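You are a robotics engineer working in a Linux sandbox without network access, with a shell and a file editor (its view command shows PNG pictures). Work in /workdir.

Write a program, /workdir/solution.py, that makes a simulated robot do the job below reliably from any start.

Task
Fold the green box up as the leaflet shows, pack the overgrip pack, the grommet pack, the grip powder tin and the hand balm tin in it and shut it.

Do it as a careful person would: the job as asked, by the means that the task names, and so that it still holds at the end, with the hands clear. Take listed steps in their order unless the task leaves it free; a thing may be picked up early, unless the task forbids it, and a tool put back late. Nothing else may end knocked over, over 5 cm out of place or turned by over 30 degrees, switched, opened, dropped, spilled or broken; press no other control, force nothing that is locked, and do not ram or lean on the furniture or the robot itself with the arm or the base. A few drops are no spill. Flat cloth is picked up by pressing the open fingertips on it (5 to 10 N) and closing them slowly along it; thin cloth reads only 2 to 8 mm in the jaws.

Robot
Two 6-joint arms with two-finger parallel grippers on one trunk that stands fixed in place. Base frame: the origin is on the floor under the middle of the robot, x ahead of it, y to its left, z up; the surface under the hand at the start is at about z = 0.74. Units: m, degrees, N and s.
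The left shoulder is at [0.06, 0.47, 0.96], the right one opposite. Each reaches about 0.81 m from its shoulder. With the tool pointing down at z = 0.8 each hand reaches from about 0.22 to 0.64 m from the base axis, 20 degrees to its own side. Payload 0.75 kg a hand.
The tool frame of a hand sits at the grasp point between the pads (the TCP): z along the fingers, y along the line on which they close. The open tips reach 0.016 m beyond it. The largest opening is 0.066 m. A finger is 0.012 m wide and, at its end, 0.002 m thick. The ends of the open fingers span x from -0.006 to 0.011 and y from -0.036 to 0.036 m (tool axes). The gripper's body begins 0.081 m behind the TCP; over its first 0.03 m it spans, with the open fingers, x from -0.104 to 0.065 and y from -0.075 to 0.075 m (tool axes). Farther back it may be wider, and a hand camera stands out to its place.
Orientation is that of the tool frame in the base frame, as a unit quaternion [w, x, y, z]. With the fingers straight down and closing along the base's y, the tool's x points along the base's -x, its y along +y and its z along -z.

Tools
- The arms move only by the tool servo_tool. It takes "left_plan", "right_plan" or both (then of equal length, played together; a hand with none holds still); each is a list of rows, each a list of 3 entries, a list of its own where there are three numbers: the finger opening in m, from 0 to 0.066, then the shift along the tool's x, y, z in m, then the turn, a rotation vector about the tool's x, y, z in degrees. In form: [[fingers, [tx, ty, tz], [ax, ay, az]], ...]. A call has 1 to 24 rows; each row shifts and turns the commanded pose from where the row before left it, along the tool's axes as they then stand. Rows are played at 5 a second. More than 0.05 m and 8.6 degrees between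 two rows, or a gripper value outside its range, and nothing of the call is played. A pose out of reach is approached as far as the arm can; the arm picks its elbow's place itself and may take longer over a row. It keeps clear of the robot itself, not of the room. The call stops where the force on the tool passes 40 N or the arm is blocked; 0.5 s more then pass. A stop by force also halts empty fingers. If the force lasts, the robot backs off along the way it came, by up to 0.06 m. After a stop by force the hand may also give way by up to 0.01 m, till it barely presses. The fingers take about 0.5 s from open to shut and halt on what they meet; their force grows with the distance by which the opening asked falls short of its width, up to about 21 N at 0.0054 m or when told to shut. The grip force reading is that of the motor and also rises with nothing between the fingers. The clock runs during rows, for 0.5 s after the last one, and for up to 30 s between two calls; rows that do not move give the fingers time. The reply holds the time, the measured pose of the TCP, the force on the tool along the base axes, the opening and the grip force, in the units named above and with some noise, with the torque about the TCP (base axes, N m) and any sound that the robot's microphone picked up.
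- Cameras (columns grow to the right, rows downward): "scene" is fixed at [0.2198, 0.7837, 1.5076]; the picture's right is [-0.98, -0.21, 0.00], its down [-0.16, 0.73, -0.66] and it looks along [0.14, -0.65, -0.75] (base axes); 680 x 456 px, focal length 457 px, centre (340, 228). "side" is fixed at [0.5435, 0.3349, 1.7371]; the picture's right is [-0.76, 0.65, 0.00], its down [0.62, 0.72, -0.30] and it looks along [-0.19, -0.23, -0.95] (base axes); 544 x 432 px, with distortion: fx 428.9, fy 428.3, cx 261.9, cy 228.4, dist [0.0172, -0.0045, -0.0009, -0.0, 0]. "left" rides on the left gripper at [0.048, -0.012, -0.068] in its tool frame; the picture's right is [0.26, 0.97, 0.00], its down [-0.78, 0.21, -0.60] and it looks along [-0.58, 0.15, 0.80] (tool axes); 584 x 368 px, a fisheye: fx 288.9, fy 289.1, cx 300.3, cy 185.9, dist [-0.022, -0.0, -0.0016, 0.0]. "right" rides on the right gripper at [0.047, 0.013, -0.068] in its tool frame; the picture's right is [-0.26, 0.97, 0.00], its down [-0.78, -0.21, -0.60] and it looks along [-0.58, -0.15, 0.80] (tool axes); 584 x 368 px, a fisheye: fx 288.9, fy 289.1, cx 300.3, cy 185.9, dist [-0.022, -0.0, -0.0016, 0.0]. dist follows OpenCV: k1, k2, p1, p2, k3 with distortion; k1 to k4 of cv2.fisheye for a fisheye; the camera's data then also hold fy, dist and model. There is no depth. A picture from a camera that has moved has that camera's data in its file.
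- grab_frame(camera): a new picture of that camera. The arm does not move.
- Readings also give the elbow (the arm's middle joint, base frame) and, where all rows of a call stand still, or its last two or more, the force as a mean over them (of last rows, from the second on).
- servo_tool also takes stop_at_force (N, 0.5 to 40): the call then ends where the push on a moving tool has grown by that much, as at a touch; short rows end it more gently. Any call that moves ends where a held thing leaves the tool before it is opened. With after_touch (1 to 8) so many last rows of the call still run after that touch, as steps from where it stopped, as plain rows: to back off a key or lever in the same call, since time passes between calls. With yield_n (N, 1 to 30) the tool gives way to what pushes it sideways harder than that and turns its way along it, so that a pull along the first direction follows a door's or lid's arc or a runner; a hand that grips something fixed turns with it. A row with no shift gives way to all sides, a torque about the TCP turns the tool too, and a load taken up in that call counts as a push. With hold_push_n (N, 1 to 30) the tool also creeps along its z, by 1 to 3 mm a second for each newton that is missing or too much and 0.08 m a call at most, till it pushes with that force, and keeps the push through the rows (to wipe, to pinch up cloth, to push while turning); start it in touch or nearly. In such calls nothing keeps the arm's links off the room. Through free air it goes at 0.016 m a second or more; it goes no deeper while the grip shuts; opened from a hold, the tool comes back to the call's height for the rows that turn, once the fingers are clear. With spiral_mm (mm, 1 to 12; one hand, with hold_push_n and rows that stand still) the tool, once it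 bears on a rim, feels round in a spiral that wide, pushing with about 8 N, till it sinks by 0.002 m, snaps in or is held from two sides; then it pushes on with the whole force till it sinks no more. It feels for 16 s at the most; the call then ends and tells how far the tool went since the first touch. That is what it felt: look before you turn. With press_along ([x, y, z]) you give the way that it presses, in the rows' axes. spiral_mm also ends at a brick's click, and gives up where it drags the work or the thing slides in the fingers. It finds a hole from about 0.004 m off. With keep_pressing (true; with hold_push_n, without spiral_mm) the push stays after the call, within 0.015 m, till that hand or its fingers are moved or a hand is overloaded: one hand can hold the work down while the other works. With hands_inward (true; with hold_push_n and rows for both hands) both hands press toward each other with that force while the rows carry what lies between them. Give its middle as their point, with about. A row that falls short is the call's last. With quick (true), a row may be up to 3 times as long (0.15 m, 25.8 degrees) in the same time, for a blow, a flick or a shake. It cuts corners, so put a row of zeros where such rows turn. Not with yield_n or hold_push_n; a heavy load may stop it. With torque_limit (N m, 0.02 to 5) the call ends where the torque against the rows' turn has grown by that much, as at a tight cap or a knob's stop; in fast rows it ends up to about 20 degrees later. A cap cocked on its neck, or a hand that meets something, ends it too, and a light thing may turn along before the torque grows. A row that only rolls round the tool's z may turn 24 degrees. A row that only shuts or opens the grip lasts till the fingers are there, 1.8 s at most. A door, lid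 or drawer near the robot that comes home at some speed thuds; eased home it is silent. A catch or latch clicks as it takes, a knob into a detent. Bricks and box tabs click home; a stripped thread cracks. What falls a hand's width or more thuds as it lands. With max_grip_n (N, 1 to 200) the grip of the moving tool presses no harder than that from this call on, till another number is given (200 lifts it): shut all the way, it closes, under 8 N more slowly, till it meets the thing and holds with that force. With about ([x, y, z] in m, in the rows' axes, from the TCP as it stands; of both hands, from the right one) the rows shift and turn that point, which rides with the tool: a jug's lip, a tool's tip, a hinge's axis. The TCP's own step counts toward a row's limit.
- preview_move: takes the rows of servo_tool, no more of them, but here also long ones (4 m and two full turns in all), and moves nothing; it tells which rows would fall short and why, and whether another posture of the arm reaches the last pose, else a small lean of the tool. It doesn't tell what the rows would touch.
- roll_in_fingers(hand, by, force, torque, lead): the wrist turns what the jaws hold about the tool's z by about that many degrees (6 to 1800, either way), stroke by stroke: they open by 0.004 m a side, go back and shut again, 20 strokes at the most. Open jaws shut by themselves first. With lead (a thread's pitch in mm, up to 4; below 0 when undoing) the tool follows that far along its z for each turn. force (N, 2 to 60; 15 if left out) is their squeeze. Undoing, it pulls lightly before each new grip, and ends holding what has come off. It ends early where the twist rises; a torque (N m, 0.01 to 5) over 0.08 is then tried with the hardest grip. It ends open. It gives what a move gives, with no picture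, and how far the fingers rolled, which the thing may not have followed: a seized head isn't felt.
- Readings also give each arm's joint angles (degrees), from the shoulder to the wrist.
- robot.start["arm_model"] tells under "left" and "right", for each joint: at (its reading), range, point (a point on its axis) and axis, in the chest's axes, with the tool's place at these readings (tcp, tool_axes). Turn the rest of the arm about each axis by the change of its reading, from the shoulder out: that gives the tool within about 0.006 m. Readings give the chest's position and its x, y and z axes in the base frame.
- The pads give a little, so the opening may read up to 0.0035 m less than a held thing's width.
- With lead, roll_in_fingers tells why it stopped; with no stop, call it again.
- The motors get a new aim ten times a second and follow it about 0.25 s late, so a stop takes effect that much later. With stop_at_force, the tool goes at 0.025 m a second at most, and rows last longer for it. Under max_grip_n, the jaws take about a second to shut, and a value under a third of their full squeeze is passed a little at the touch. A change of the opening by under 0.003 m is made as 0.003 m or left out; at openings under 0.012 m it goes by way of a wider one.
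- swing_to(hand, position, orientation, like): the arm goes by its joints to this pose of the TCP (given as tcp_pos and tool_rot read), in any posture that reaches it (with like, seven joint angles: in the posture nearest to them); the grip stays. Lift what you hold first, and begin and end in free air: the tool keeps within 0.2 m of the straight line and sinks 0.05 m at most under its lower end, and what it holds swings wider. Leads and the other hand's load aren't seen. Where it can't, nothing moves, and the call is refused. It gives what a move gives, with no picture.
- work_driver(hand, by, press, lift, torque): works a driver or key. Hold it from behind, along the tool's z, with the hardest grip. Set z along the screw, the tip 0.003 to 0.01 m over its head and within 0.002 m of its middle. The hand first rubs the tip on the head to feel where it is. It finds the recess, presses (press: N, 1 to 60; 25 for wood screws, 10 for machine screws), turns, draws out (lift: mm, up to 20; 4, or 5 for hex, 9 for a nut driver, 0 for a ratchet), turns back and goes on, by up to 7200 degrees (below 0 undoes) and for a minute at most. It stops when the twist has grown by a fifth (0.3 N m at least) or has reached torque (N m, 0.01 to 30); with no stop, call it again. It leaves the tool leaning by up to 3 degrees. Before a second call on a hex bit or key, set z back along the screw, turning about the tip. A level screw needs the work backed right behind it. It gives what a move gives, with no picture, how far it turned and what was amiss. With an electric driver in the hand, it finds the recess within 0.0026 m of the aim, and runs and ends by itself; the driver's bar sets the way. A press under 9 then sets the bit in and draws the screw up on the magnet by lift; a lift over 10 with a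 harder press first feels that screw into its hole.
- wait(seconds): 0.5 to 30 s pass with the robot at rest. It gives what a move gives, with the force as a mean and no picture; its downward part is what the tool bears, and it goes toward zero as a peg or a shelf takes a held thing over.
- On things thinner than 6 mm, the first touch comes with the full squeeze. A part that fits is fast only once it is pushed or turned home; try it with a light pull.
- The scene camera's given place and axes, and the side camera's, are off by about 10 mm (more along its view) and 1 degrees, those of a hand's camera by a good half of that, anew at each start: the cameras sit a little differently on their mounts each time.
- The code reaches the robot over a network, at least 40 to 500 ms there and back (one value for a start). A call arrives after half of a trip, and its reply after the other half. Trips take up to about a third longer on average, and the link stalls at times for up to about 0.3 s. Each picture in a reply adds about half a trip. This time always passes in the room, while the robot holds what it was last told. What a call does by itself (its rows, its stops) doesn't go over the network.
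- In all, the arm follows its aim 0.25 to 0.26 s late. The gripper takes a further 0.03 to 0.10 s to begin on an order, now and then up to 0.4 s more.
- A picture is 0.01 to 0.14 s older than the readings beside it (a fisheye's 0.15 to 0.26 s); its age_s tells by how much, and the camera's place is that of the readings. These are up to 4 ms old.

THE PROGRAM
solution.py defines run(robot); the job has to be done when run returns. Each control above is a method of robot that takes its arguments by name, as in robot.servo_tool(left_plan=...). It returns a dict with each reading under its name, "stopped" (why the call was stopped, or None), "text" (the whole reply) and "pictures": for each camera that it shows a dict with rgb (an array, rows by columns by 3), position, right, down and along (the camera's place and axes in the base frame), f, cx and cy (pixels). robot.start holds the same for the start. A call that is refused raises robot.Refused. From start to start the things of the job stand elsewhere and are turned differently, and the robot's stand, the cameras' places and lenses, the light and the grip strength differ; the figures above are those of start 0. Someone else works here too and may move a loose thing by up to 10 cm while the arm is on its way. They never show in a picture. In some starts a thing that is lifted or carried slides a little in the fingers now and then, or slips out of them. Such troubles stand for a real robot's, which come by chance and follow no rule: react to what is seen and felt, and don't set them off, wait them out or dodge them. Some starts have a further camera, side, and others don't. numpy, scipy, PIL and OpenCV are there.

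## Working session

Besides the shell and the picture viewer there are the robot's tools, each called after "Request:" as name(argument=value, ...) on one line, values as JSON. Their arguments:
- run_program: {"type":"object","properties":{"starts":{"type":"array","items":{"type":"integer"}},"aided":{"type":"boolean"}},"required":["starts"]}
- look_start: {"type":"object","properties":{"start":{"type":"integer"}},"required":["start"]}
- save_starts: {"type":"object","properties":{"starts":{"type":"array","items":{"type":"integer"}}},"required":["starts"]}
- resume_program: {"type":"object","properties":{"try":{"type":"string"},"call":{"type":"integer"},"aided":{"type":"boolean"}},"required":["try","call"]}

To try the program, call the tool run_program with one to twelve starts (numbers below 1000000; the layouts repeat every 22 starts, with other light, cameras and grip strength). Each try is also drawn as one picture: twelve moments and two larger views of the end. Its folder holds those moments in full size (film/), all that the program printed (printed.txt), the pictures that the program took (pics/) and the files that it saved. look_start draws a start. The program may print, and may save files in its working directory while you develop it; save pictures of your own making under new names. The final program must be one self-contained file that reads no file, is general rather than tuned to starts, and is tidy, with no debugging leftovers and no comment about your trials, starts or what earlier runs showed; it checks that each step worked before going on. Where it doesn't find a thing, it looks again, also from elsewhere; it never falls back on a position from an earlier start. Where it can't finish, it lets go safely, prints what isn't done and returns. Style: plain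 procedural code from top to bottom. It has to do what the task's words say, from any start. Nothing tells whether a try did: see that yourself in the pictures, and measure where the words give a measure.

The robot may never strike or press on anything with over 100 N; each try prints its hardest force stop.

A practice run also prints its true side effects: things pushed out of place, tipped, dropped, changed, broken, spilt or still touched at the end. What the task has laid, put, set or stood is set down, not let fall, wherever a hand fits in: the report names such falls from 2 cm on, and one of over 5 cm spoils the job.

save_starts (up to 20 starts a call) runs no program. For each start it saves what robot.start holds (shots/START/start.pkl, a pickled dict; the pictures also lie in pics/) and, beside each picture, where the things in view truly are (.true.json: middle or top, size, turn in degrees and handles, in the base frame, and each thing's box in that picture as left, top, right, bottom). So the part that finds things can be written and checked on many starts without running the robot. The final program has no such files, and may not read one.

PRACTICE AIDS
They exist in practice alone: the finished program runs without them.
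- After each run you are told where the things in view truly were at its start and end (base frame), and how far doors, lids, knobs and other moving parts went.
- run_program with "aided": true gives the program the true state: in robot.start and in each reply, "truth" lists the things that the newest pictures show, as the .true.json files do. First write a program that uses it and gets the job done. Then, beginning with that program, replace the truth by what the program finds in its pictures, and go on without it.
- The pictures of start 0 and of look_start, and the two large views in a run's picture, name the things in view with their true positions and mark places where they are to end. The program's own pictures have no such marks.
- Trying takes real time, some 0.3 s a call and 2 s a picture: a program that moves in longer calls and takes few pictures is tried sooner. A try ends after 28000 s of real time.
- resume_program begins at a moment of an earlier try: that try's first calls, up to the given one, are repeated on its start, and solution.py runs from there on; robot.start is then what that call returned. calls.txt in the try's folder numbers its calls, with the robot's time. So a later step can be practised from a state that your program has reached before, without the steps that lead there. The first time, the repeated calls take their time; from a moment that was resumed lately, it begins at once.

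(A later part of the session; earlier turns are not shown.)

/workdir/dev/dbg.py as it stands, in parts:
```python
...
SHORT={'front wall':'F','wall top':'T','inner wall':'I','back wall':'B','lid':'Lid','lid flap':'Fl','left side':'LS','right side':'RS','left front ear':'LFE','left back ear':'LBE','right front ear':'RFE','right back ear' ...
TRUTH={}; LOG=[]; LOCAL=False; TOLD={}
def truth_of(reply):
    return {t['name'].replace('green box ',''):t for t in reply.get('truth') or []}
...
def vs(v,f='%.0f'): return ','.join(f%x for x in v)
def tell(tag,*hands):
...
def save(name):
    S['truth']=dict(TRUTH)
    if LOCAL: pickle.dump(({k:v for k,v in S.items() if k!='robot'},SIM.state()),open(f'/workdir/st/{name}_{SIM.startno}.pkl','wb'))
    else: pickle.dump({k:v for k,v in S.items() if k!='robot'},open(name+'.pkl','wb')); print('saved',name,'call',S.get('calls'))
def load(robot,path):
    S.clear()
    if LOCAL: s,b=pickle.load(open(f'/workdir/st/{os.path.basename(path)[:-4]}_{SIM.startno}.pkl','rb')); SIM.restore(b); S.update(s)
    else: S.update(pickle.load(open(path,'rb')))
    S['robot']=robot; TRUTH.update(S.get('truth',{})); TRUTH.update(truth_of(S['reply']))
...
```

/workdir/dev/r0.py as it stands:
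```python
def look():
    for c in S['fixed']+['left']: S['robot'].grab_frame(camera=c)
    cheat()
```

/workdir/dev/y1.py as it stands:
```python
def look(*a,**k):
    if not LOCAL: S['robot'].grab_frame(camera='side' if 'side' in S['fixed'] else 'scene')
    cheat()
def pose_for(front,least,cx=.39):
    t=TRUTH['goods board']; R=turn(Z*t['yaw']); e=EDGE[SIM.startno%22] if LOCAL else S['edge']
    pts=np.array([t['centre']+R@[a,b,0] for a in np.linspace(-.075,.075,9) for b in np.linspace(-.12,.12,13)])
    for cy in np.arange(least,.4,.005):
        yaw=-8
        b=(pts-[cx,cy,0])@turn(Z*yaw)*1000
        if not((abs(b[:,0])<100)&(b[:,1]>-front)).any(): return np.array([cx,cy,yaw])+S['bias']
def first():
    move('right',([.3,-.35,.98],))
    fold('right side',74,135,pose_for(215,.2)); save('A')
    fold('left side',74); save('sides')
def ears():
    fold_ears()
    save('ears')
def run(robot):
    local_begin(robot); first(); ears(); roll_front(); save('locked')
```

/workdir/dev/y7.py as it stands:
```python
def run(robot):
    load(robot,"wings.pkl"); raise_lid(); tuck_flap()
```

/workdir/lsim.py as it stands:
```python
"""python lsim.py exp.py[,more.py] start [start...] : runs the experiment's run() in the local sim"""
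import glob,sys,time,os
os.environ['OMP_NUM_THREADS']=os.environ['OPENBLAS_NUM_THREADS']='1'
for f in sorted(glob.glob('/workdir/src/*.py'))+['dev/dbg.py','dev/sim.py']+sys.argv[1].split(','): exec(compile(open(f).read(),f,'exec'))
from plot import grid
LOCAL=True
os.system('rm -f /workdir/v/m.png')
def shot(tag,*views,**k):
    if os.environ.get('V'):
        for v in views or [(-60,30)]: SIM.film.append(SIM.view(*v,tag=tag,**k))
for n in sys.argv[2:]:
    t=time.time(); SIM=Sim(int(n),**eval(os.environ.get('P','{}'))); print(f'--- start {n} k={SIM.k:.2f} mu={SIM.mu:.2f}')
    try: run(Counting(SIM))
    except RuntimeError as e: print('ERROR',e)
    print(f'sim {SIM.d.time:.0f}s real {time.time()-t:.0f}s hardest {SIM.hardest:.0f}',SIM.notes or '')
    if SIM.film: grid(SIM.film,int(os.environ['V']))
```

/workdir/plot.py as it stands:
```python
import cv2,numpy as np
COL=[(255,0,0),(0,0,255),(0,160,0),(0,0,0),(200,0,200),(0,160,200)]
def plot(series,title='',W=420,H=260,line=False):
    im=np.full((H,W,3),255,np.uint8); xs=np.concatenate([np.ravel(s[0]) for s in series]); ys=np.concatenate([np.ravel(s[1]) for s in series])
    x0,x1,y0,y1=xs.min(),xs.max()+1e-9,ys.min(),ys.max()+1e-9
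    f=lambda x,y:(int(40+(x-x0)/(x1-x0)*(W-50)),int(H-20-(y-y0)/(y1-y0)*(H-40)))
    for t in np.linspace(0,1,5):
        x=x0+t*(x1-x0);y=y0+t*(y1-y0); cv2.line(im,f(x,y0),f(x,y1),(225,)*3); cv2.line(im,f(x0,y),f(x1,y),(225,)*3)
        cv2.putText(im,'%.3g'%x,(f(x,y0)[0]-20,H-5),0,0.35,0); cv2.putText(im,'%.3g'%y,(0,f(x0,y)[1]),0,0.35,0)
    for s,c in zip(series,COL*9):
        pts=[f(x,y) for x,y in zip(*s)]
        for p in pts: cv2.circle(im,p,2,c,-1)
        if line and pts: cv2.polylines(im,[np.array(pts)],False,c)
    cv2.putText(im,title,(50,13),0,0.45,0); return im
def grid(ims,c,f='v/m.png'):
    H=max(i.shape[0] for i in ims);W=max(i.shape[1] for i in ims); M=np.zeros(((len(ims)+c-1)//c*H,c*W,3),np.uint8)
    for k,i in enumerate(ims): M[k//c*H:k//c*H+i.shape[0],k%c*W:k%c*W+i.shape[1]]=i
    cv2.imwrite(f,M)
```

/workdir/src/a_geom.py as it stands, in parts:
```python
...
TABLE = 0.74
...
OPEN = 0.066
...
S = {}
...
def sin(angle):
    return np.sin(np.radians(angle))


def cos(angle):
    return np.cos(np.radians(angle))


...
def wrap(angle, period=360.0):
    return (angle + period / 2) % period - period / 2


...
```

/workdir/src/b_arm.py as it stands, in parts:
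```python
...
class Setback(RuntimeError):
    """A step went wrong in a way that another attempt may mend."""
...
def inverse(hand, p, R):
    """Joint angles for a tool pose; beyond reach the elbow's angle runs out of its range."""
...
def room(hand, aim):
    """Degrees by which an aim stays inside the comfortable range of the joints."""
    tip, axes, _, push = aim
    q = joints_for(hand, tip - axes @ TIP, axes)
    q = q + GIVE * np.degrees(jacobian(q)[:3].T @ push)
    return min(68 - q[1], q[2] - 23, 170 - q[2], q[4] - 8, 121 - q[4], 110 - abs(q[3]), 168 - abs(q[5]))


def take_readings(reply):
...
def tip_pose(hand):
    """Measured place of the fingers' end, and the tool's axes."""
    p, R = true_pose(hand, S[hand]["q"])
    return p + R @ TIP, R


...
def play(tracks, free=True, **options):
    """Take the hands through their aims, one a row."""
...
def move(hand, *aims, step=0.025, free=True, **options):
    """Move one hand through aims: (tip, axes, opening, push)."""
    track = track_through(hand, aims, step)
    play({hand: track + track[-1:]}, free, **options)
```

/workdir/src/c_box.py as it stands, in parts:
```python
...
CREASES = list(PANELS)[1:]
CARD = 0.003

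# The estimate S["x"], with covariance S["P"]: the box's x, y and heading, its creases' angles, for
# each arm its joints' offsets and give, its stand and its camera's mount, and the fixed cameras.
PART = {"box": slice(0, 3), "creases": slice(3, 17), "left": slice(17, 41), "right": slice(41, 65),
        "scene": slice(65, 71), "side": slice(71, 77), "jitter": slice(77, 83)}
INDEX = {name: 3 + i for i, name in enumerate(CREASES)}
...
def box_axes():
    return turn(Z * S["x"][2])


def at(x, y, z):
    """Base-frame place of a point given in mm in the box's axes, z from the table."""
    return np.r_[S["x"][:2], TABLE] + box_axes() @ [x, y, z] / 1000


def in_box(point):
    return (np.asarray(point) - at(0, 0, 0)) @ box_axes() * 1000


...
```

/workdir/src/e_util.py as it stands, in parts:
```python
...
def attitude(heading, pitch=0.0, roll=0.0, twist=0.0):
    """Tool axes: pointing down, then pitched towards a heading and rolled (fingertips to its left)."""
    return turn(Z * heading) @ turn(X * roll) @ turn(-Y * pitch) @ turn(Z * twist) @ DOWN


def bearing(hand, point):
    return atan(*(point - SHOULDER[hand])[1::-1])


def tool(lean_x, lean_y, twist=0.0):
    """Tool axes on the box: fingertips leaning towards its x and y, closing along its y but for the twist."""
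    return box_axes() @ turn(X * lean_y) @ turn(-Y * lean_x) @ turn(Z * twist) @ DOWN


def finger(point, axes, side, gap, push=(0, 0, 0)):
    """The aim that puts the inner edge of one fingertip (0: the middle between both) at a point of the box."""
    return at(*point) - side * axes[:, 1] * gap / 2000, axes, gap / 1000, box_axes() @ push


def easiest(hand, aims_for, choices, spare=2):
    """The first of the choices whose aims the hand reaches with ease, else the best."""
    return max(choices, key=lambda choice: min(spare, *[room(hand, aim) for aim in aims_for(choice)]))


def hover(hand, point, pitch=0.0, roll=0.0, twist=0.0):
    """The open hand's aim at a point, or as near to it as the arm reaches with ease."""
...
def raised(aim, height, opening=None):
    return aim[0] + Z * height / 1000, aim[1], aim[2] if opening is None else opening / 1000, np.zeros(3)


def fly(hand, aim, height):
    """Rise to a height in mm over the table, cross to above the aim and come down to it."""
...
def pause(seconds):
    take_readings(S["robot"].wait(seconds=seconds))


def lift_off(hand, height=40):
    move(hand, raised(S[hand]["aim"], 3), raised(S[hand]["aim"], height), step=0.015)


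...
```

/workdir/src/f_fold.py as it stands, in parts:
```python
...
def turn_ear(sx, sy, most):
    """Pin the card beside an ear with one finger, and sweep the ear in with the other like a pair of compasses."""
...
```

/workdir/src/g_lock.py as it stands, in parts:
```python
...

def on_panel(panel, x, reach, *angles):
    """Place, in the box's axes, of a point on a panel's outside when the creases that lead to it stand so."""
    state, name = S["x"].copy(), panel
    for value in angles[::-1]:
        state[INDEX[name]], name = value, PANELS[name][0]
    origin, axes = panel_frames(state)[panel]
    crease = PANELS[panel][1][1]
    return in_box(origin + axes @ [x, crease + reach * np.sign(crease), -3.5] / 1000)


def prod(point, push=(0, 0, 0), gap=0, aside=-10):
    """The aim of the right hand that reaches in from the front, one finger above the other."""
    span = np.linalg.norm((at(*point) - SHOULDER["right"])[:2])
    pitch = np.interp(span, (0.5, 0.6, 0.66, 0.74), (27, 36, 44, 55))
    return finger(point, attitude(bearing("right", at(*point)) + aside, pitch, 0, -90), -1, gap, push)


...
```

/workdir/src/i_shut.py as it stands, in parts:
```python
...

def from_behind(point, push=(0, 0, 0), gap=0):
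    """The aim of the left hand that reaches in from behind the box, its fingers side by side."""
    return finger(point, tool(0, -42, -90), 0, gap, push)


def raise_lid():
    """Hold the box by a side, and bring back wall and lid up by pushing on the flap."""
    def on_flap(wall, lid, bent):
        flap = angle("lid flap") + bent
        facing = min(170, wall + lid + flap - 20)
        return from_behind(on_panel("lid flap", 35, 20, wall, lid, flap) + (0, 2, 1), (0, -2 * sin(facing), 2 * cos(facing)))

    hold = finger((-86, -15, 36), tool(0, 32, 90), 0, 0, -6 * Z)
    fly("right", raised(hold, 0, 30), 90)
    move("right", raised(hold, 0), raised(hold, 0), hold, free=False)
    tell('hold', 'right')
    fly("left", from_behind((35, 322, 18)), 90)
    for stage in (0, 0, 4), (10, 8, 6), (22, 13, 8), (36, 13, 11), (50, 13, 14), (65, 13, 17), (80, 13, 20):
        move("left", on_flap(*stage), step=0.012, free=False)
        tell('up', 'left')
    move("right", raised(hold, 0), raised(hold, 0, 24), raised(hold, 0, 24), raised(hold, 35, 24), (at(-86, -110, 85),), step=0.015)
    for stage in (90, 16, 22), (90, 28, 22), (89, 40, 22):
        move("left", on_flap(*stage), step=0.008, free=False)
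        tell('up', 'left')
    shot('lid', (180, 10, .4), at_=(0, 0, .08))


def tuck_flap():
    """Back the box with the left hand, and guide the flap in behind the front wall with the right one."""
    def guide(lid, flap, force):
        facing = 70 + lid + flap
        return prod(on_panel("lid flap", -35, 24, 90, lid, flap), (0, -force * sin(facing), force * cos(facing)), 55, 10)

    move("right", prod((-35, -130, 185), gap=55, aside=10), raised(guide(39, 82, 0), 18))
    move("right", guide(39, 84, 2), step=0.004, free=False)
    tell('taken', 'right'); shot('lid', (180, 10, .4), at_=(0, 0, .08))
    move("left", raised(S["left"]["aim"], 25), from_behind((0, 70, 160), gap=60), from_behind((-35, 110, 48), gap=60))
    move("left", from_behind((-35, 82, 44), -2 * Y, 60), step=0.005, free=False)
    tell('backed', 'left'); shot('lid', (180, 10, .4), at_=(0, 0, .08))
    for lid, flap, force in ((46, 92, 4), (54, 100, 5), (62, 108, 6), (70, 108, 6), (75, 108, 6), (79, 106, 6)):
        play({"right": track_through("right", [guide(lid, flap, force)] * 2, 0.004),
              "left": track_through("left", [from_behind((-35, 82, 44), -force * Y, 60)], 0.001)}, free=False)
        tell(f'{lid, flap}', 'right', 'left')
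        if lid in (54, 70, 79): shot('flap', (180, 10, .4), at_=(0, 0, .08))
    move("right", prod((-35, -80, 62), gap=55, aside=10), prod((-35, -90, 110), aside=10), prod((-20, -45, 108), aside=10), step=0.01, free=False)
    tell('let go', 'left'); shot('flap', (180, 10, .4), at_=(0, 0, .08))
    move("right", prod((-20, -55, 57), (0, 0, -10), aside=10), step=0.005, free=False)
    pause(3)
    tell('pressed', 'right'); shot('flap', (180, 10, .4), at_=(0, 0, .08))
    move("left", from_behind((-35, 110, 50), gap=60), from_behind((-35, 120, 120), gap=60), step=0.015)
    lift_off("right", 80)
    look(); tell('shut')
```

```bash
cd /workdir && python - <<'EOF'
p='src/i_shut.py'; s=open(p).read()
s=s.replace("def guide(lid, flap, force):","def guide(lid, flap, force, gap=55):").replace("force * cos(facing)), 55, 10)","force * cos(facing)), gap, 10)")
s=s.replace("for lid, flap, force in ((46, 92, 4), (54, 100, 5), (62, 108, 6), (70, 108, 6), (75, 108, 6), (79, 106, 6)):","for lid, flap, force, gap in ((46, 88, 3, 55), (54, 92, 4, 46), (62, 98, 5, 33), (66, 108, 6, 33), (70, 108, 6, 33), (75, 108, 6, 36), (80, 106, 6, 36)):")
s=s.replace("[guide(lid, flap, force)]","[guide(lid, flap, force, gap)]").replace("(54, 70, 79)","(62, 70, 80)").replace("prod((-35, -80, 62), gap=55","prod((-35, -80, 60), gap=36")
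open(p,'w').write(s)
EOF
V=4 python lsim.py dev/y1.py,dev/y7.py 0 | ./flt 200 | tail -13
```

```text
[392] taken: Lid=39 |r miss -1,-1,-4 g54/0 |L1/Fl:1 L-1/Fl:1 
[397] backed: Lid=36 Fl=90 y=110 |l miss -0,-1,0 g60/0 |B/L-1:4 Fl/R-1:3 
[399] (46, 88): Lid=42 Fl=94 |r miss -1,0,-2 g54/0 |l miss -0,-2,0 g60/0 |B/L1:2 Fl/R-1:4 
[402] (54, 92): Lid=50 Fl=97 |r miss -0,-0,-2 g45/0 |l miss -0,-2,1 g60/0 |B/L1:1 B/L-1:1 Fl/R-1:3 
[404] (62, 98): B=89 Lid=61 Fl=100 |r miss 1,0,-1 g34/3 |l miss -0,-2,1 g60/0 |B/L-1:4 Lid/R1:4 Fl/R-1:5 
[406] (66, 108): Lid=64 Fl=109 x=366 |r miss 1,-1,-0 g34/3 |l miss 0,-3,1 g60/0 |B/L1:2 B/L-1:4 Lid/R1:2 Fl/R-1:6 
[407] (70, 108): Lid=68 Fl=112 |r miss 2,1,0 g34/5 |l miss 1,-3,1 g60/1 |B/L-1:7 Lid/R1:6 Fl/R-1:7 
[409] (75, 108): Lid=72 y=109 |r miss 2,1,2 g37/5 |l miss 2,-4,1 g60/1 |B/L1:1 B/L-1:6 Lid/R1:7 Fl/R-1:7 
[411] (80, 106): Lid=78 Fl=114 |r miss 2,1,1 g37/5 |l miss 2,-4,1 g60/0 |B/L1:1 B/L-1:6 Lid/R1:7 Fl/R-1:7 
[414] let go: B=87 Lid=82 Fl=93 y=105 |l miss -0,-6,1 g60/0 |I/Fl:3 LBE/LW:1 RBE/RW:1 
[420] pressed: B=88 Lid=95 Fl=84 |r miss -3,-3,-8 g-2/15 |Lid/R-1:7 floor/Fl:5 I/Fl:3 LBE/Lid:10 Lid/RBE:10 LBE/LW:2 RBE/RW:1 
[425] shut: Lid=93 Fl=85 
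sim 425s real 10s hardest 43 
```

```bash
cd /workdir && python - <<'EOF'
import pickle,numpy as np
L=pickle.load(open('layouts.pkl','rb'))
print({k:(v['size'],) for k,v in L[0].items() if 'pack' in k or 'tin' in k})
for i in range(22):
    s=''
    for n in ('overgrip pack','grommet pack','grip powder tin','hand balm tin'):
        t=L[i][n]; d=np.array(t['centre'][:2])-[.06,-.47]; b=np.degrees(np.arctan2(d[1],d[0]))
        s+=f" | {t['centre'][0]:.2f} {np.hypot(*d):.2f} {(t['yaw']-b+90)%180-90:4.0f}"
    print(i,s, round(L[i]['goods board']['yaw']-L[i]['overgrip pack']['yaw']), np.round(L[i]['box leaflet']['centre'][:2],2), round(L[i]['box leaflet']['yaw']))
print(L[0]['box leaflet'])
EOF
```

```text
{'overgrip pack': ([0.056, 0.04, 0.021],), 'grommet pack': ([0.047, 0.035, 0.02],), 'grip powder tin': ([0.044, 0.044, 0.02],), 'hand balm tin': ([0.04, 0.04, 0.02],)}
0  | 0.35 0.48  -55 | 0.43 0.53  -48 | 0.34 0.39  -46 | 0.42 0.45  -39 0 [0.64 0.12] -102Traceback (most recent call last):
  File "<stdin>", line 9, in <module>
KeyError: 'box leaflet'
```

```bash
cd /workdir && python - <<'EOF'
import pickle,numpy as np
L=pickle.load(open('layouts.pkl','rb'))
for i in range(22):
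    s=''
    for n in ('overgrip pack','grommet pack','grip powder tin','hand balm tin'):
        t=L[i][n]; d=np.array(t['centre'][:2])-[.06,-.47]; b=np.degrees(np.arctan2(d[1],d[0]))
        s+=f" | {t['centre'][0]:.2f} {np.hypot(*d):.2f}"+(f" {(t['yaw']-b+90)%180-90:4.0f}" if 'pack' in n else '')
    l=L[i].get('box leaflet')
    print(i,s, round(L[i]['goods board']['yaw']-L[i]['overgrip pack']['yaw']), l and (np.round(l['centre'][:2],2), round(l['yaw'])), np.round(L[i]['green box']['centre'][:2],2), round(L[i]['green box']['yaw']))
print(L[0]['box leaflet'])
EOF
```

```text
0  | 0.35 0.48  -55 | 0.43 0.53  -48 | 0.34 0.39 | 0.42 0.45 0 (array([0.64, 0.12]), -102) [0.35 0.23] -27
1  | 0.42 0.37  -47 | 0.35 0.32  -57 | 0.47 0.45 | 0.41 0.41 0 None [0.38 0.03] 4
2  | 0.39 0.47  -72 | 0.32 0.45  -82 | 0.44 0.57 | 0.37 0.55 0 None [0.41 0.31] 8
3  | 0.48 0.49   20 | 0.43 0.42   24 | 0.40 0.47 | 0.35 0.39 0 None [0.34 0.17] -3
4  | 0.39 0.47  -35 | 0.31 0.41  -42 | 0.38 0.54 | 0.30 0.48 0 None [0.35 0.27] 9
5  | 0.58 0.69   53 | 0.58 0.64   59 | 0.47 0.61 | 0.48 0.56 0 None [0.48 0.25] 5
6  | 0.41 0.43  -35 | 0.33 0.37  -43 | 0.41 0.50 | 0.34 0.45 0 None [0.37 0.2 ] 10
7  | 0.42 0.56   65 | 0.45 0.53   73 | 0.32 0.47 | 0.36 0.43 0 None [0.36 0.24] -7
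8  | 0.36 0.50  -78 | 0.43 0.52  -70 | 0.31 0.40 | 0.38 0.42 0 None [0.44 0.25] -18
9  | 0.39 0.42   59 | 0.40 0.38   69 | 0.28 0.33 | 0.29 0.29 0 None [0.37 0.07] 22
10  | 0.44 0.47   57 | 0.43 0.52   50 | 0.54 0.56 | 0.54 0.60 0 None [0.4  0.23] 23
11  | 0.40 0.51  -44 | 0.48 0.57  -39 | 0.41 0.44 | 0.49 0.51 0 None [0.37 0.18] 0
12  | 0.54 0.61   60 | 0.56 0.57   67 | 0.44 0.52 | 0.45 0.48 0 None [0.46 0.16] 16
13  | 0.40 0.43  -17 | 0.32 0.35  -20 | 0.36 0.47 | 0.29 0.40 0 None [0.31 0.16] 20
14  | 0.42 0.48   62 | 0.44 0.45   71 | 0.32 0.39 | 0.33 0.35 0 None [0.37 0.14] 31
15  | 0.31 0.37   47 | 0.30 0.43   39 | 0.41 0.45 | 0.41 0.50 0 None [0.4  0.16] 29
16  | 0.36 0.39  -32 | 0.44 0.46  -27 | 0.37 0.35 | 0.45 0.42 0 None [0.44 0.13] 19
17  | 0.36 0.51  -49 | 0.44 0.57  -43 | 0.37 0.44 | 0.45 0.50 0 None [0.39 0.27] 25
18  | 0.55 0.59   45 | 0.53 0.53   51 | 0.44 0.52 | 0.43 0.46 0 None [0.33 0.17] -13
19  | 0.39 0.37   -7 | 0.32 0.29   -9 | 0.35 0.40 | 0.28 0.33 0 None [0.36 0.1 ] 16
20  | 0.29 0.42  -60 | 0.38 0.47  -51 | 0.29 0.33 | 0.37 0.39 0 None [0.41 0.14] 14
21  | 0.44 0.44  -16 | 0.36 0.36  -20 | 0.42 0.48 | 0.34 0.41 0 None [0.32 0.14] -12
{'name': 'box leaflet', 'centre': [0.64, 0.123, 0.873], 'size': [0.42, 0.193, 0.265], 'yaw': -102.0, 'tilt': 0, 'foot_top_z': [0.74, 1.005], 'box': [99, 161, 382, 404]}
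```

```bash
cd /workdir && cat > src/h_pack.py <<'EOF'
# ---------------------------------------------------------------- packing

def grasp(hand, name):
    """The open hand's aim round one of the goods, across its width."""
    place, heading = S["goods"][name]
    turns = range(0, 360, 30 if "tin" in name else 180)
    headings = sorted((heading + t for t in turns), key=lambda h: abs(wrap(h - bearing(hand, place))))
    choices = [(h, pitch, roll) for roll in (0, 8, -8, 14, -14) for pitch in (8, 0, 16, 24, 32, 40) for h in headings]

    def aim_at(choice):
        return place + 0.007 * Z, attitude(*choice, 180), OPEN, 0 * Z

    return aim_at(easiest(hand, lambda choice: [aim_at(choice), raised(aim_at(choice), 70)], choices))


def berth(hand, slot, most):
    """The aim that sets a held thing on the box's floor, with the hand pitched no more than it has to be."""
    def aim_at(pitch):
        return finger((*slot, 10), tool(0, pitch, 90) if hand == "right" else tool(0, -pitch, -90), 0, 0)

    return aim_at(easiest(hand, lambda pitch: [aim_at(pitch)], range(0, most + 1, 2), 0))


def pick(hand, name):
    width = GOODS[name][0][1]
    around = raised(grasp(hand, name), 0, min(66, width + 22))
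    fly(hand, around, 80)
    shut = raised(around, 0, 0)
    move(hand, *[shut] * 7, free=False, max_grip_n=8)
    tell('gripped', hand)
    move(hand, raised(shut, 5), raised(shut, 35), step=0.012, free=False)
    if abs(S[hand]["opening"] * 1000 - width) > 6:
        raise Setback(f"the {name} is not in the hand")


def set_down(hand, name, aim):
    fly(hand, raised(aim, 14), 80 if hand == "right" else 0)
    move(hand, aim, step=0.003, free=False)
    loose = raised(aim, 0, S[hand]["opening"] * 1000 + 9)
    move(hand, loose, loose, (loose[0] - 0.03 * loose[1][:, 2],), (loose[0] - 0.03 * loose[1][:, 2] + 0.05 * Z,), step=0.01, max_grip_n=200)
    tell('put', hand)
    see_goods(); print(name, vs(in_box(S["goods"][name][0])), round(wrap(S["goods"][name][1] - S["x"][2], 180)))


def pack():
    see_goods()
    for name, (_, slot, _) in GOODS.items():
        clear("left")
        pick("right", name)
        aim = berth("right", slot, 22 if slot[1] > 0 else 30)
        if room("right", aim) > -1:
            set_down("right", name, aim)
        else:
            set_down("right", name, berth("right", (slot[0], -18), 32))
            clear("right")
            pick("left", name)
            set_down("left", name, berth("left", slot, 10))


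def clear(hand):
    """Take a hand up and out of the other one's way."""
    place = (0.36, 0.38, TABLE + 0.14) if hand == "left" else (0.33, -0.17, TABLE + 0.14)
    fly(hand, hover(hand, np.array(place)), 110)


EOF
python - <<'EOF'
p='src/c_box.py'; s=open(p).read()
s=s.replace('''CARD = 0.003
''','''CARD = 0.003

# The goods: size and place in the box in mm, and hue in degrees (none for white).
GOODS = {"overgrip pack": ((56, 40, 21), (-30, 30), 280), "grommet pack": ((47, 35, 20), (30, 28), 220),
         "grip powder tin": ((44, 44, 20), (-30, -27), 50), "hand balm tin": ((40, 40, 20), (30, -25), None)}
''')
open(p,'w').write(s)
EOF
cat >> dev/y1.py <<'EOF'
def see_goods():
    look(); S['goods']={n:(np.array(TRUTH[n]['centre'])-Z*GOODS[n][0][2]/2000+np.r_[S['bias'][:2],0],TRUTH[n]['yaw']) for n in GOODS}
EOF
cat > dev/y8.py <<'EOF'
def run(robot):
    load(robot,"wings.pkl"); pack(); save('packed'); raise_lid(); tuck_flap()
EOF
python - <<'EOF'
import glob
for f in sorted(glob.glob('/workdir/src/*.py')): exec(open(f).read())
print(attitude(0)); print(inverse('right',np.array([.5,-.47,.8]),attitude(0)))
EOF
```

```text
[[-1.  0.  0.]
 [ 0.  1.  0.]
 [ 0.  0. -1.]]
[ 0.         30.9611947  97.57567946  0.         51.46312584  0.        ]
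```

```bash
cd /workdir && sed -i 's/attitude(\*choice, 180)/attitude(*choice)/' src/h_pack.py && sed -i 's/prod((-20, -55, 57), (0, 0, -10), aside=10)/prod((-20, -55, 57), (0, 0, -5), aside=10)/' src/i_shut.py && V=4 python lsim.py dev/y1.py,dev/y8.py 0 | ./flt 170 | grep -v " up:"
```

```text
--- start 0 k=0.17 mu=0.41
[363] gripped: F=90 T=90 I=90 Fl=58 LS=90 RS=90 LFE=90 LBE=87 RFE=90 RBE=88 LW=95 RW=93 x=366 y=112 yaw=-2 |r miss -0,-0,-0 g40/8 |board/overgrip pack:11 overgrip pack/R1
[375] put: |r miss -0,0,1 g49/0 | 
overgrip pack -29,-17,3 -90
[386] gripped: |l miss -1,-0,-1 g40/8 |L1/overgrip pack:9 L-1/overgrip pack:13 floor/overgrip pack:15 
[395] put: |l miss 1,1,1 g49/0 | 
overgrip pack -29,31,3 -89
[405] gripped: |r miss 0,-0,-1 g35/8 |board/grommet pack:2 grommet pack/R1:8 grommet pack/R-1:9 
[418] put: |r miss 1,-1,1 g44/0 | 
grommet pack 29,-16,3 90
[429] gripped: |l miss -0,-1,0 g35/8 |grommet pack/L1:8 grommet pack/L-1:9 floor/grommet pack:6 
[437] put: |l miss 2,-0,1 g44/0 | 
grommet pack 29,29,3 -89
[447] gripped: |r miss -0,0,-1 g44/8 |board/grip powder tin:6 grip powder tin/R1:9 grip powder tin/R-1:8 
[459] put: |r miss 2,0,1 g53/0 | 
grip powder tin -29,-28,3 30
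[468] gripped: |r miss 0,-1,-1 g40/8 |board/hand balm tin:7 hand balm tin/R1:8 hand balm tin/R-1:12 
[479] put: |r miss 2,-0,2 g49/0 | 
hand balm tin 28,-22,3 60
[485] hold: |r miss -0,-0,-2 g3/19 |LS/R1:20 LS/R-1:20 
[520] taken: |r miss -1,-1,-3 g54/0 |L1/Fl:2 L-1/Fl:1 
[526] backed: Lid=37 |l miss -1,1,-1 g60/0 |B/L-1:4 Fl/R-1:3 
[528] (46, 88): B=90 Lid=41 Fl=92 |r miss -0,-0,-3 g54/0 |l miss -1,-1,-1 g60/0 |B/L-1:3 Fl/R-1:3 
[530] (54, 92): Lid=49 Fl=94 |r miss -0,-1,-1 g45/0 |l miss -1,-1,-1 g60/0 |B/L-1:1 Fl/R-1:3 
[533] (62, 98): Lid=59 Fl=98 |r miss 1,-1,0 g34/3 |l miss 0,-2,-0 g60/0 |B/L1:1 B/L-1:4 Lid/R1:3 Fl/R-1:4 B/LBE:1 B/RBE:1 
[534] (66, 108): Lid=63 Fl=106 |r miss 1,-1,1 g34/3 |l miss -0,-2,-1 g60/0 |B/L-1:6 Lid/R1:3 Fl/R-1:6 
[536] (70, 108): Lid=67 Fl=108 x=367 y=111 |r miss 1,-0,2 g34/5 |l miss 1,-2,-0 g60/1 |B/L1:2 B/L-1:6 Lid/R1:6 Fl/R-1:7 
[538] (75, 108): Lid=72 |r miss 1,0,1 g37/5 |l miss 0,-2,-0 g60/0 |B/L1:3 B/L-1:4 Lid/R1:6 Fl/R-1:7 
[539] (80, 106): Lid=79 Fl=109 |r miss 1,1,2 g37/4 |l miss 0,-2,-1 g60/0 |B/L1:3 B/L-1:3 Lid/R1:6 Fl/R-1:6 
[543] let go: B=87 Lid=82 Fl=93 y=106 |l miss -2,-4,-1 g60/0 |B/L1:1 I/Fl:2 LBE/LW:1 
[549] pressed: Lid=93 Fl=86 |r miss -1,-2,-4 g-2/15 |Lid/R-1:2 I/Fl:2 LBE/Lid:7 Lid/RBE:6 LBE/LW:2 RBE/RW:2 
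[554] shut: LBE=91 
sim 554s real 33s hardest 43 
```

```bash
cd /workdir && cat > dev/r2.py <<'EOF'
def run(robot):
    load(robot,'/workdir/runs/045_start0/wings.pkl')
    turn_ear(-1,1,150); pack(); save('packed'); raise_lid(); look(); tuck_flap()
EOF
./mk dev/y1.py dev/x1.py dev/r0.py dev/r2.py
```

```text
(no output)
```

Request:
resume_program(try="045_start0", call=518, aided=true)

```text
start 0: the program ran to its end; ended at 1232 s after 125 calls; force stops 0; side effects: none; picture: runs/046_start0/film.png
truly, at the start (base frame, m): green box middle [0.35, 0.233, 0.741], turned -27.0 degrees; overgrip pack middle [0.346, -0.09, 0.758], turned -2.0 degrees; green box inside top [0.35, 0.234, 0.743], turned -27.0 degrees; grommet pack middle [0.426, -0.092, 0.758], turned -2.0 degrees; grip powder tin middle [0.342, -0.195, 0.758], turned -2.0 degrees; hand balm tin middle [0.422, -0.197, 0.758], turned -2.0 degrees; goods board middle [0.383, -0.146, 0.746], turned -2.0 degrees; green box front wall middle [0.303, 0.141, 0.741], turned to -0.0 degrees (shut 90.0, open 0.0); green box wall top middle [0.289, 0.114, 0.741], turned to -0.0 degrees (shut 90.0, open 0.0); green box right front ear middle [0.404, 0.09, 0.741], turned to -0.0 degrees (shut 90.0, open 0.0); green box inner wall middle [0.276, 0.088, 0.741], turned to -0.0 degrees (shut 90.0, open 0.0); green box right side middle [0.451, 0.182, 0.741], turned to -0.0 degrees (shut 90.0, open 0.0); green box left front ear middle [0.202, 0.193, 0.741], turned to -0.0 degrees (shut 90.0, open 0.0); green box left side middle [0.249, 0.284, 0.741], turned to -0.0 degrees (shut 90.0, open 0.0); box leaflet middle [0.64, 0.123, 0.873], turned -102.0 degrees; green box back wall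 middle [0.396, 0.325, 0.741], turned to -0.0 degrees (shut 90.0, open 0.0)
truly, at the end (base frame, m): green box middle [0.377, 0.098, 0.741], turned -7.0 degrees; overgrip pack middle [0.354, 0.132, 0.753], turned 85.0 degrees; green box inside top [0.378, 0.1, 0.743], turned -7.0 degrees; grommet pack middle [0.409, 0.124, 0.753], turned 85.0 degrees; grip powder tin middle [0.342, 0.08, 0.753], turned 23.0 degrees; hand balm tin middle [0.402, 0.076, 0.753], turned 55.0 degrees; green box wall top middle [0.369, 0.025, 0.795], turned to 78.8 degrees (shut 90.0, open 0.0); green box inner wall middle [0.369, 0.029, 0.77], turned to 100.3 degrees (shut 90.0, open 0.0); green box front wall middle [0.369, 0.022, 0.768], turned to 89.6 degrees (shut 90.0, open 0.0); green box left back ear middle [0.328, 0.176, 0.769], turned to 93.2 degrees (shut 90.0, open 0.0); green box left front ear middle [0.312, 0.031, 0.769], turned to 89.6 degrees (shut 90.0, open 0.0); green box left lid wing middle [0.321, 0.31, 0.762], turned to 94.6 degrees (shut 90.0, open 0.0); green box back wall middle [0.389, 0.2, 0.741], turned to -0.0 degrees (shut 90.0, open 0.0); green box right front ear middle [0.426, 0.018, 0.769], turned to 89.6 degrees (shut 90.0, open 0.0); green box left side middle [0.291, 0.108, 0.768], turned to 88.9 degrees (shut 90.0, open 0.0); green box right back ear middle [0.444, 0.167, 0.769], turned to 84.1 degrees (shut 90.0, open 0.0)
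truly, parts that move: green box front wall turns from 90 (shut) to 0 (open) degrees: -0 at the start, -0 to 90.6 on the way, 89.6 at the end; green box wall top turns from 90 (shut) to 0 (open) degrees: -0 at the start, -0 to 80.3 on the way, 78.8 at the end; green box right front ear turns from 90 (shut) to 0 (open) degrees: -0 at the start, -0 to 91.7 on the way, 89.6 at the end; green box inner wall turns from 90 (shut) to 0 (open) degrees: -0 at the start, -0 to 121 on the way, 100.3 at the end; green box right side turns from 90 (shut) to 0 (open) degrees: -0 at the start, -0 to 88.7 on the way, 88.7 at the end; green box left front ear turns from 90 (shut) to 0 (open) degrees: -0 at the start, -0 to 93.1 on the way, 89.6 at the end; green box left side turns from 90 (shut) to 0 (open) degrees: -0 at the start, -0 to 88.9 on the way, 88.9 at the end; green box back wall turns from 90 (shut) to 0 (open) degrees: -0 at the start, -0.1 to -0 on the way, -0 at the end
[1010] ear 83: F=90 T=79 I=100 Fl=62 LS=89 RS=89 LFE=90 LBE=84 RFE=90 RBE=84 LW=95 RW=86 x=384 y=110 yaw=-8 |l miss -2,2,2 g41/0 F 6,-1,16  
[1012] ear 105: LBE=111 |l miss -0,1,2 g31/0 F 10,-5,11  
[1014] ear 128: LBE=135 |l miss 2,0,2 g39/0 F 9,-6,9  
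[1016] ear 150: LBE=159 |l miss 3,1,2 g61/0 F 13,-6,8  
[1026] rest: LBE=93 y=108  
[1040] gripped:  |r miss -2,-2,-3 g39/7 F -5,-9,5  
[1052] put:  |r miss 3,1,1 g48/0 F -0,0,-7  
overgrip pack -34,-11,3 -90
[1063] gripped: x=380 |l miss -1,0,-2 g39/7 F 2,-2,5  
[1071] put:  |l miss 1,-0,-1 g48/0 F 1,-0,-7  
overgrip pack -27,31,3 -90
[1083] gripped:  |r miss -2,-2,-3 g34/8 F -3,-5,5  
[1095] put:  |r miss 2,0,-2 g43/0 F 2,3,-8  
grommet pack 27,-13,3 -89
[1106] gripped:  |l miss -2,1,-3 g34/7 F -2,1,5  
[1114] put:  |l miss 1,1,-1 g43/0 F 1,0,-9  
grommet pack 29,28,3 -90
[1126] gripped:  |r miss -1,-1,-1 g43/8 F 1,1,7  
[1137] put:  |r miss 3,0,-1 g52/0 F -0,2,-7  
grip powder tin -34,-21,3 29
[1146] gripped:  |r miss -1,-2,-2 g39/7 F -4,-4,4  
[1158] put:  |r miss 4,-1,3 g48/0 F 11,19,-4  
hand balm tin 25,-19,3 60
saved packed call 605
[1163] hold: x=378 |r miss -1,1,1 g2/21 F 0,0,11  
[1171] up: Fl=68 |l miss -2,-2,-1 g0/15 F 11,5,-10  
[1172] up: Lid=10 Fl=71 |l miss -1,-1,-2 g0/14 F 11,4,-10  
[1174] up: Lid=-0 Fl=62 |l miss -1,-3,-1 g0/15 F 5,1,-7  
[1176] up:  |l miss -1,-3,-1 g0/15 F 0,0,-9  
[1178] up:  |l miss -2,-3,-3 g0/15 F 1,2,-6  
[1180] up:  |l miss -2,-1,-5 g0/15 F -1,2,-6  
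[1182] up:  |l miss -2,-1,-2 g0/15 F -12,5,1  
[1188] up:  |l miss -2,-1,-3 g0/14 F -12,6,1  
[1189] up:  |l miss -1,-0,-3 g0/15 F -11,8,2  
[1191] up:  |l miss -2,0,-2 g0/14 F -10,8,2  
[1198] taken:  |r miss -3,-0,-3 g55/0 F -1,1,5  
[1204] backed:  |l miss -0,-2,2 g60/0 F -7,5,6  
[1206] (46, 88): LBE=96 |r miss -0,-1,-7 g55/0 F 10,18,-2 |l miss 0,-4,2 g60/0 F -5,3,5  
[1208] (54, 92): LBE=98 |r miss -1,-1,-8 g45/0 F 8,18,-3 |l miss 0,-4,2 g60/0 F -3,3,3  
[1211] (62, 98): LBE=101 |r miss -1,0,-3 g32/0 F -2,-6,3 |l miss 0,-5,2 g60/0 F -4,3,4  
[1212] (66, 108): LBE=102 |r miss -2,1,-2 g32/0 F 2,1,5 |l miss -0,-5,2 g60/0 F -4,4,2  
[1214] (70, 108):  |r miss -3,3,-0 g32/0 F 1,2,5 |l miss -0,-6,2 g60/0 F -4,3,2  
[1215] (75, 108):  |r miss -3,3,0 g35/0 F 1,1,5 |l miss -0,-6,2 g60/0 F -4,3,2  
[1217] (80, 106):  |r miss -3,3,2 g35/0 F 1,3,5 |l miss 0,-6,2 g60/0 F -3,3,2  
[1220] let go: LBE=93 y=98 |l miss 0,-6,2 g60/0 F -3,2,2  
[1227] pressed:  |r miss -1,-4,-9 g0/16 F -1,-1,6  
[1232] shut:
```

```bash
cd /workdir; ls runs/046_start0/pics | wc -l; sed -n 606,616p runs/046_start0/calls.txt; cat > t21.py <<'EOF'
import glob,pickle,sys
for f in sorted(glob.glob('/workdir/src/*.py'))+['dev/dbg.py']: exec(open(f).read())
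L=pickle.load(open('runs/046_start0/log.pkl','rb'))
S.update(pickle.load(open('runs/046_start0/packed.pkl','rb')))
for r in L:
  if 607<r['call']<615:
    S['x']=r['x']; take_readings(r); T=truth_of(r)
    print(r['call'],r['t'],vs(in_box(tip_pose('left')[0])),{SHORT[n]:(t['now'],vs(in_box(t['centre']+np.r_[S['bias'][:2],0]))) for n,t in T.items() if n in('back wall','lid','lid flap')},T.get('green box',{}).get('tilt'))
EOF
python t21.py
```

```text
62
606 1160.3 s servo_tool
607 1161.8 s servo_tool
608 1163.3 s servo_tool
609 1167.3 s servo_tool
610 1168.9 s servo_tool
611 1170.6 s servo_tool
612 1172.5 s servo_tool
613 1174.4 s servo_tool
614 1176.2 s servo_tool
615 1178.1 s servo_tool
616 1180.0 s servo_tool
608 1163.3 -48,270,143 {'Fl': (61.6, '5,283,21'), 'B': (0.0, '1,104,1')} 0
609 1167.3 36,322,90 {'Fl': (61.6, '5,283,21'), 'B': (0.0, '1,104,1'), 'Lid': (-0.0, '3,201,1')} 0
610 1168.9 36,322,19 {'Fl': (61.6, '5,283,21'), 'Lid': (-0.0, '3,201,1'), 'B': (0.0, '1,104,1')} 0
611 1170.6 33,284,18 {'Fl': (67.6, '5,280,29'), 'Lid': (1.2, '3,201,6')} 0
612 1172.5 34,271,74 {'Fl': (71.4, '5,264,80'), 'Lid': (9.6, '3,196,34')} 0
613 1174.4 34,240,124 {'Fl': (61.7, '5,283,21'), 'Lid': (-0.0, '3,201,1'), 'B': (0.0, '1,104,1')} 0
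614 1176.2 34,205,159 {'B': (0.0, '1,104,1'), 'Fl': (61.7, '5,283,21'), 'Lid': (-0.0, '3,201,1')} 0
```

```bash
cd /workdir && python - <<'EOF'
p='src/i_shut.py'; s=open(p).read()
a=s.index('def from_behind'); b=s.index("        play({\"right\": track_through")
s=s[:a]+'''def from_behind(point, push=(0, 0, 0), gap=0):
    """The aim of the left hand that reaches in from behind the box, its fingers side by side."""
    return finger(point, tool(0, -42, -90), 0, gap, push)


def set_back_wall():
    """Lift the lid by its flap so far that the back wall stays half raised."""
    def pinching(wall, lid, flap, gap=0):
        return finger(on_panel("lid flap", 0, 30, wall, lid, flap, off=0), tool(0, wall + lid + flap - 90), 0, gap)

    fly("left", pinching(0, 0, 72, 40), 90)
    move("left", pinching(0, 0, 76), pinching(0, 0, 76), free=False)
    move("left", pinching(15, 15, 62), pinching(38, 20, 52), pinching(64, 22, 46), step=0.012, free=False)
    tell('lifted', 'left')
    move("left", pinching(36, 12, 58), pinching(36, 12, 58, 60), pinching(36, 12, 58, 60), step=0.012, free=False)
    lift_off("left", 45)
    tell('set')


def raise_lid():
    """Hold the box by a side, and push back wall and lid up from behind."""
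    def on_lid(wall, lid, reach, force=1.5):
        lean = np.interp(wall + lid, (45, 100, 145), (70, 50, 35))
        push = force * np.array([0, -sin(wall + lid), cos(wall + lid)])
        return finger(on_panel("lid", 35, reach, wall, lid, off=4), tool(0, -lean), 0, 0, push)

    hold = finger((-86, -28, 38), tool(6, 36, 90), 0, 0, -6 * Z)
    fly("right", raised(hold, 0, 30), 90)
    move("right", raised(hold, 0), raised(hold, 0), hold, free=False)
    tell('hold', 'right')
    set_back_wall()
    move("left", (at(35, 280, 190), None, 0), (at(35, 290, 95), tool(0, -70)), (at(35, 240, 80),))
    for stage in (32, 8, 125), (46, 10, 125), (60, 12, 125), (75, 14, 128), (90, 16, 132), (90, 36, 132):
        move("left", on_lid(*stage), step=0.012, free=False)
        tell('up', 'left')
    move("right", raised(hold, 0), raised(hold, 0, 24), raised(hold, 0, 24), (at(-92, -62, 72),), (at(-92, -125, 85),), step=0.012)
    for stage in (90, 46, 122), (90, 56, 112):
        move("left", on_lid(*stage), step=0.006, free=False)
        tell('up', 'left')
    shot('lid', (180, 10, .4), at_=(0, 0, .08))


def tuck_flap():
    """Back the box with the left hand, and guide the flap in behind the front wall with the right one."""
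    def guide(lid, flap, force, gap=55):
        facing = 70 + lid + flap
        return prod(on_panel("lid flap", -35, 24, 90, lid, flap), (0, -force * sin(facing), force * cos(facing)), gap, 10)

    move("right", prod((-35, -130, 150), gap=55, aside=10), raised(guide(54, 66, 0), 16))
    move("right", guide(54, 80, 2), guide(56, 88, 3, 44), step=0.004, free=False)
    tell('taken', 'right'); shot('lid', (180, 10, .4), at_=(0, 0, .08))
    move("left", (at(35, 30, 150),), from_behind((0, 90, 130), gap=60), from_behind((-35, 110, 48), gap=60))
    move("left", from_behind((-35, 82, 44), -2 * Y, 60), step=0.005, free=False)
    tell('backed', 'left'); shot('lid', (180, 10, .4), at_=(0, 0, .08))
    for lid, flap, force, gap in ((62, 98, 5, 33), (66, 108, 6, 33), (70, 108, 6, 33), (75, 108, 6, 36), (80, 106, 6, 36)):
'''+s[b:]
open(p,'w').write(s)
p='src/g_lock.py'; s=open(p).read()
s=s.replace("def on_panel(panel, x, reach, *angles):","def on_panel(panel, x, reach, *angles, off=3.5):").replace("np.sign(crease), -3.5]","np.sign(crease), -off]")
open(p,'w').write(s)
EOF
sed -i 's/wings.pkl/packed.pkl/' dev/y7.py; V=4 python lsim.py dev/y1.py,dev/y7.py 0 | ./flt 190
```

```text
--- start 0 k=0.17 mu=0.41
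[485] hold: F=90 T=90 I=90 Fl=58 LS=89 RS=90 LFE=90 LBE=87 RFE=90 RBE=88 LW=95 RW=93 x=369 y=106 yaw=-6 tilt=4 |r miss -1,-0,-2 g3/19 |LS/R1:20 LS/R-1:20 
[496] lifted: B=69 Lid=11 Fl=51 x=373 y=96 yaw=-11 tilt=1 |l miss -1,-1,-2 g4/19 |L1/Fl:19 L-1/Fl:20 LS/R1:19 LS/R-1:22 
[502] set: B=26 Lid=-0 Fl=60 x=370 y=101 yaw=-8 tilt=3 
[508] up: B=34 Lid=1 |l miss -0,-1,1 g-2/16 |LS/R1:19 LS/R-1:21 
[510] up: B=46 Lid=4 |l miss -1,-1,1 g-2/16 |L-1/Lid:1 LS/R1:19 LS/R-1:21 
[512] up: B=59 Lid=7 |l miss -1,-1,-0 g-2/16 |L-1/Lid:1 LS/R1:19 LS/R-1:21 
[514] up: B=74 Lid=10 LBE=89 |l miss -1,-1,-0 g-2/16 |L-1/Lid:1 LS/R1:19 LS/R-1:21 
[516] up: B=90 RBE=90 |l miss -1,-1,-1 g-2/16 |L-1/Lid:1 LS/R1:19 LS/R-1:21 
[518] up: Lid=27 Fl=53 y=98 yaw=-10 tilt=1 |l miss 3,2,1 g-2/16 |L-1/Lid:4 Fl/right d405:2 LS/R1:18 LS/R-1:21 B/LBE:1 B/RBE:1 !!{'lid flap/right d405': (3.5)} 
[523] up: Lid=24 x=363 y=70 yaw=-15 |l miss 0,0,0 g-2/16 |board/F:2 L-1/Lid:2 B/LBE:1 B/RBE:1 !!{'lid flap/right d405': (1.1), 'board/front wall': (1.6)} 
[525] up: Lid=34 |l miss 0,1,-0 g-2/16 |board/F:1 L-1/Lid:3 B/LBE:1 B/RBE:1 !!{'board/front wall': (1.3)} 
[533] taken: Lid=31 Fl=151 x=362 y=79 yaw=-24 |r miss -5,1,-3 g44/2 |board/F:2 L-1/Lid:7 Fl/R1:6 B/LBE:1 B/RBE:1 !!{'board/front wall': (19.2)} 
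[540] backed: B=52 Lid=36 Fl=84 x=350 y=56 yaw=-4 |l miss -5,-4,-3 g60/0 | !!{'board/front wall': (5.1), 'left d405/lid flap': (12.6), 'left d405/lid': (0.3)} 
[542] (62, 98): |r miss -7,3,-2 g32/0 |l miss -4,-6,-2 g60/0 | !!{'left d405/lid': (0.3)} 
[544] (66, 108): |r miss -6,5,-1 g32/0 |l miss -5,-7,-2 g60/0 | !!{'left d405/lid': (0.3)} 
[545] (70, 108): B=53 Lid=34 |r miss -8,7,1 g32/0 |l miss -6,-7,-2 g60/0 | !!{'left d405/lid': (0.3)} 
[547] (75, 108): |r miss -8,7,1 g35/0 |l miss -6,-7,-2 g60/0 | !!{'left d405/lid': (0.3)} 
[549] (80, 106): |r miss -7,7,3 g35/0 |l miss -6,-7,-2 g60/0 | !!{'left d405/lid': (0.3)} 
[552] let go: |l miss -6,-7,-2 g60/0 | !!{'left d405/lid': (0.3)} 
[558] pressed: |r miss -6,-1,-7 g-2/16 | !!{'left d405/lid': (0.3), 'board/front wall': (0.1)} 
[563] shut: B=49 Lid=28 !!{'board/front wall': (0.4), 'left d405/lid': (0.2)} 
sim 563s real 19s hardest 43 
```

```bash
cd /workdir && python - <<'EOF'
p='src/i_shut.py'; s=open(p).read()
a=s.index('def set_back_wall'); b=s.index("def tuck_flap")
s=s[:a]+'''def set_back_wall():
    """Lift the lid by its flap so far that the back wall stays half raised."""
    def pinching(wall, lid, flap, gap=0):
        return finger(on_panel("lid flap", 20, 30, wall, lid, flap, off=0), tool(0, wall + lid + flap - 90), 0, gap)

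    fly("left", pinching(0, 0, 72, 40), 90)
    move("left", pinching(0, 0, 72), pinching(0, 0, 72), free=False)
    move("left", pinching(15, 9, 60), pinching(38, 10, 52), pinching(60, 10, 50), pinching(82, 10, 48), step=0.012, free=False)
    pause(2)
    tell('lifted', 'left')
    move("left", pinching(62, 5, 55), pinching(42, 2, 60), pinching(42, 2, 60, 50), pinching(42, 2, 60, 50), step=0.012, free=False)
    lift_off("left", 45)
    tell('set')


def raise_lid():
    """Hold the box by a side, and bring the lid over with its front edge between the open fingers."""
    def on_lid(wall, lid, lean=None):
        lean = min(86, 150 - wall - lid) if lean is None else lean
        return finger(on_panel("lid", 35, 120, wall, lid, off=3), tool(0, -lean), 1, 44)

    hold = finger((-86, -20, 38), tool(0, 34, 90), 0, 0, -6 * Z)
    fly("right", raised(hold, 0, 30), 90)
    move("right", raised(hold, 0), raised(hold, 0), hold, free=False)
    tell('hold', 'right')
    set_back_wall()
    move("left", (at(35, 270, 200),), (on_lid(40, 2)[0] + box_axes() @ [0, 0.05, 0], tool(0, -86), 0.044))
    for stage in (40, 2), (52, 5), (66, 8), (80, 12):
        move("left", on_lid(*stage), step=0.012, free=False)
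        tell('up', 'left')
    move("right", raised(hold, 0), raised(hold, 0, 24), raised(hold, 0, 24), raised(hold, 35, 24), (at(-86, -125, 85),), step=0.015)
    for stage in (90, 16), (90, 30), (90, 43), (90, 56), (90, 56, 36):
        move("left", on_lid(*stage), step=0.008, free=False)
        tell('up', 'left')
    shot('lid', (180, 10, .4), at_=(0, 0, .08))


'''+s[b:]
open(p,'w').write(s)
EOF
V=4 python lsim.py dev/y1.py,dev/y7.py 0 | ./flt 170
```

```text
--- start 0 k=0.17 mu=0.41
[485] hold: F=90 T=90 I=90 Fl=58 LS=90 RS=90 LFE=90 LBE=87 RFE=90 RBE=88 LW=95 RW=93 x=366 y=112 yaw=-2 |r miss -0,-0,-2 g3/19 |LS/R1:20 LS/R-1:20 
REACH left 20,56,216 q -55,51,41,35,126,-42
ERROR the left hand does not reach
sim 490s real 2s hardest 43 
```

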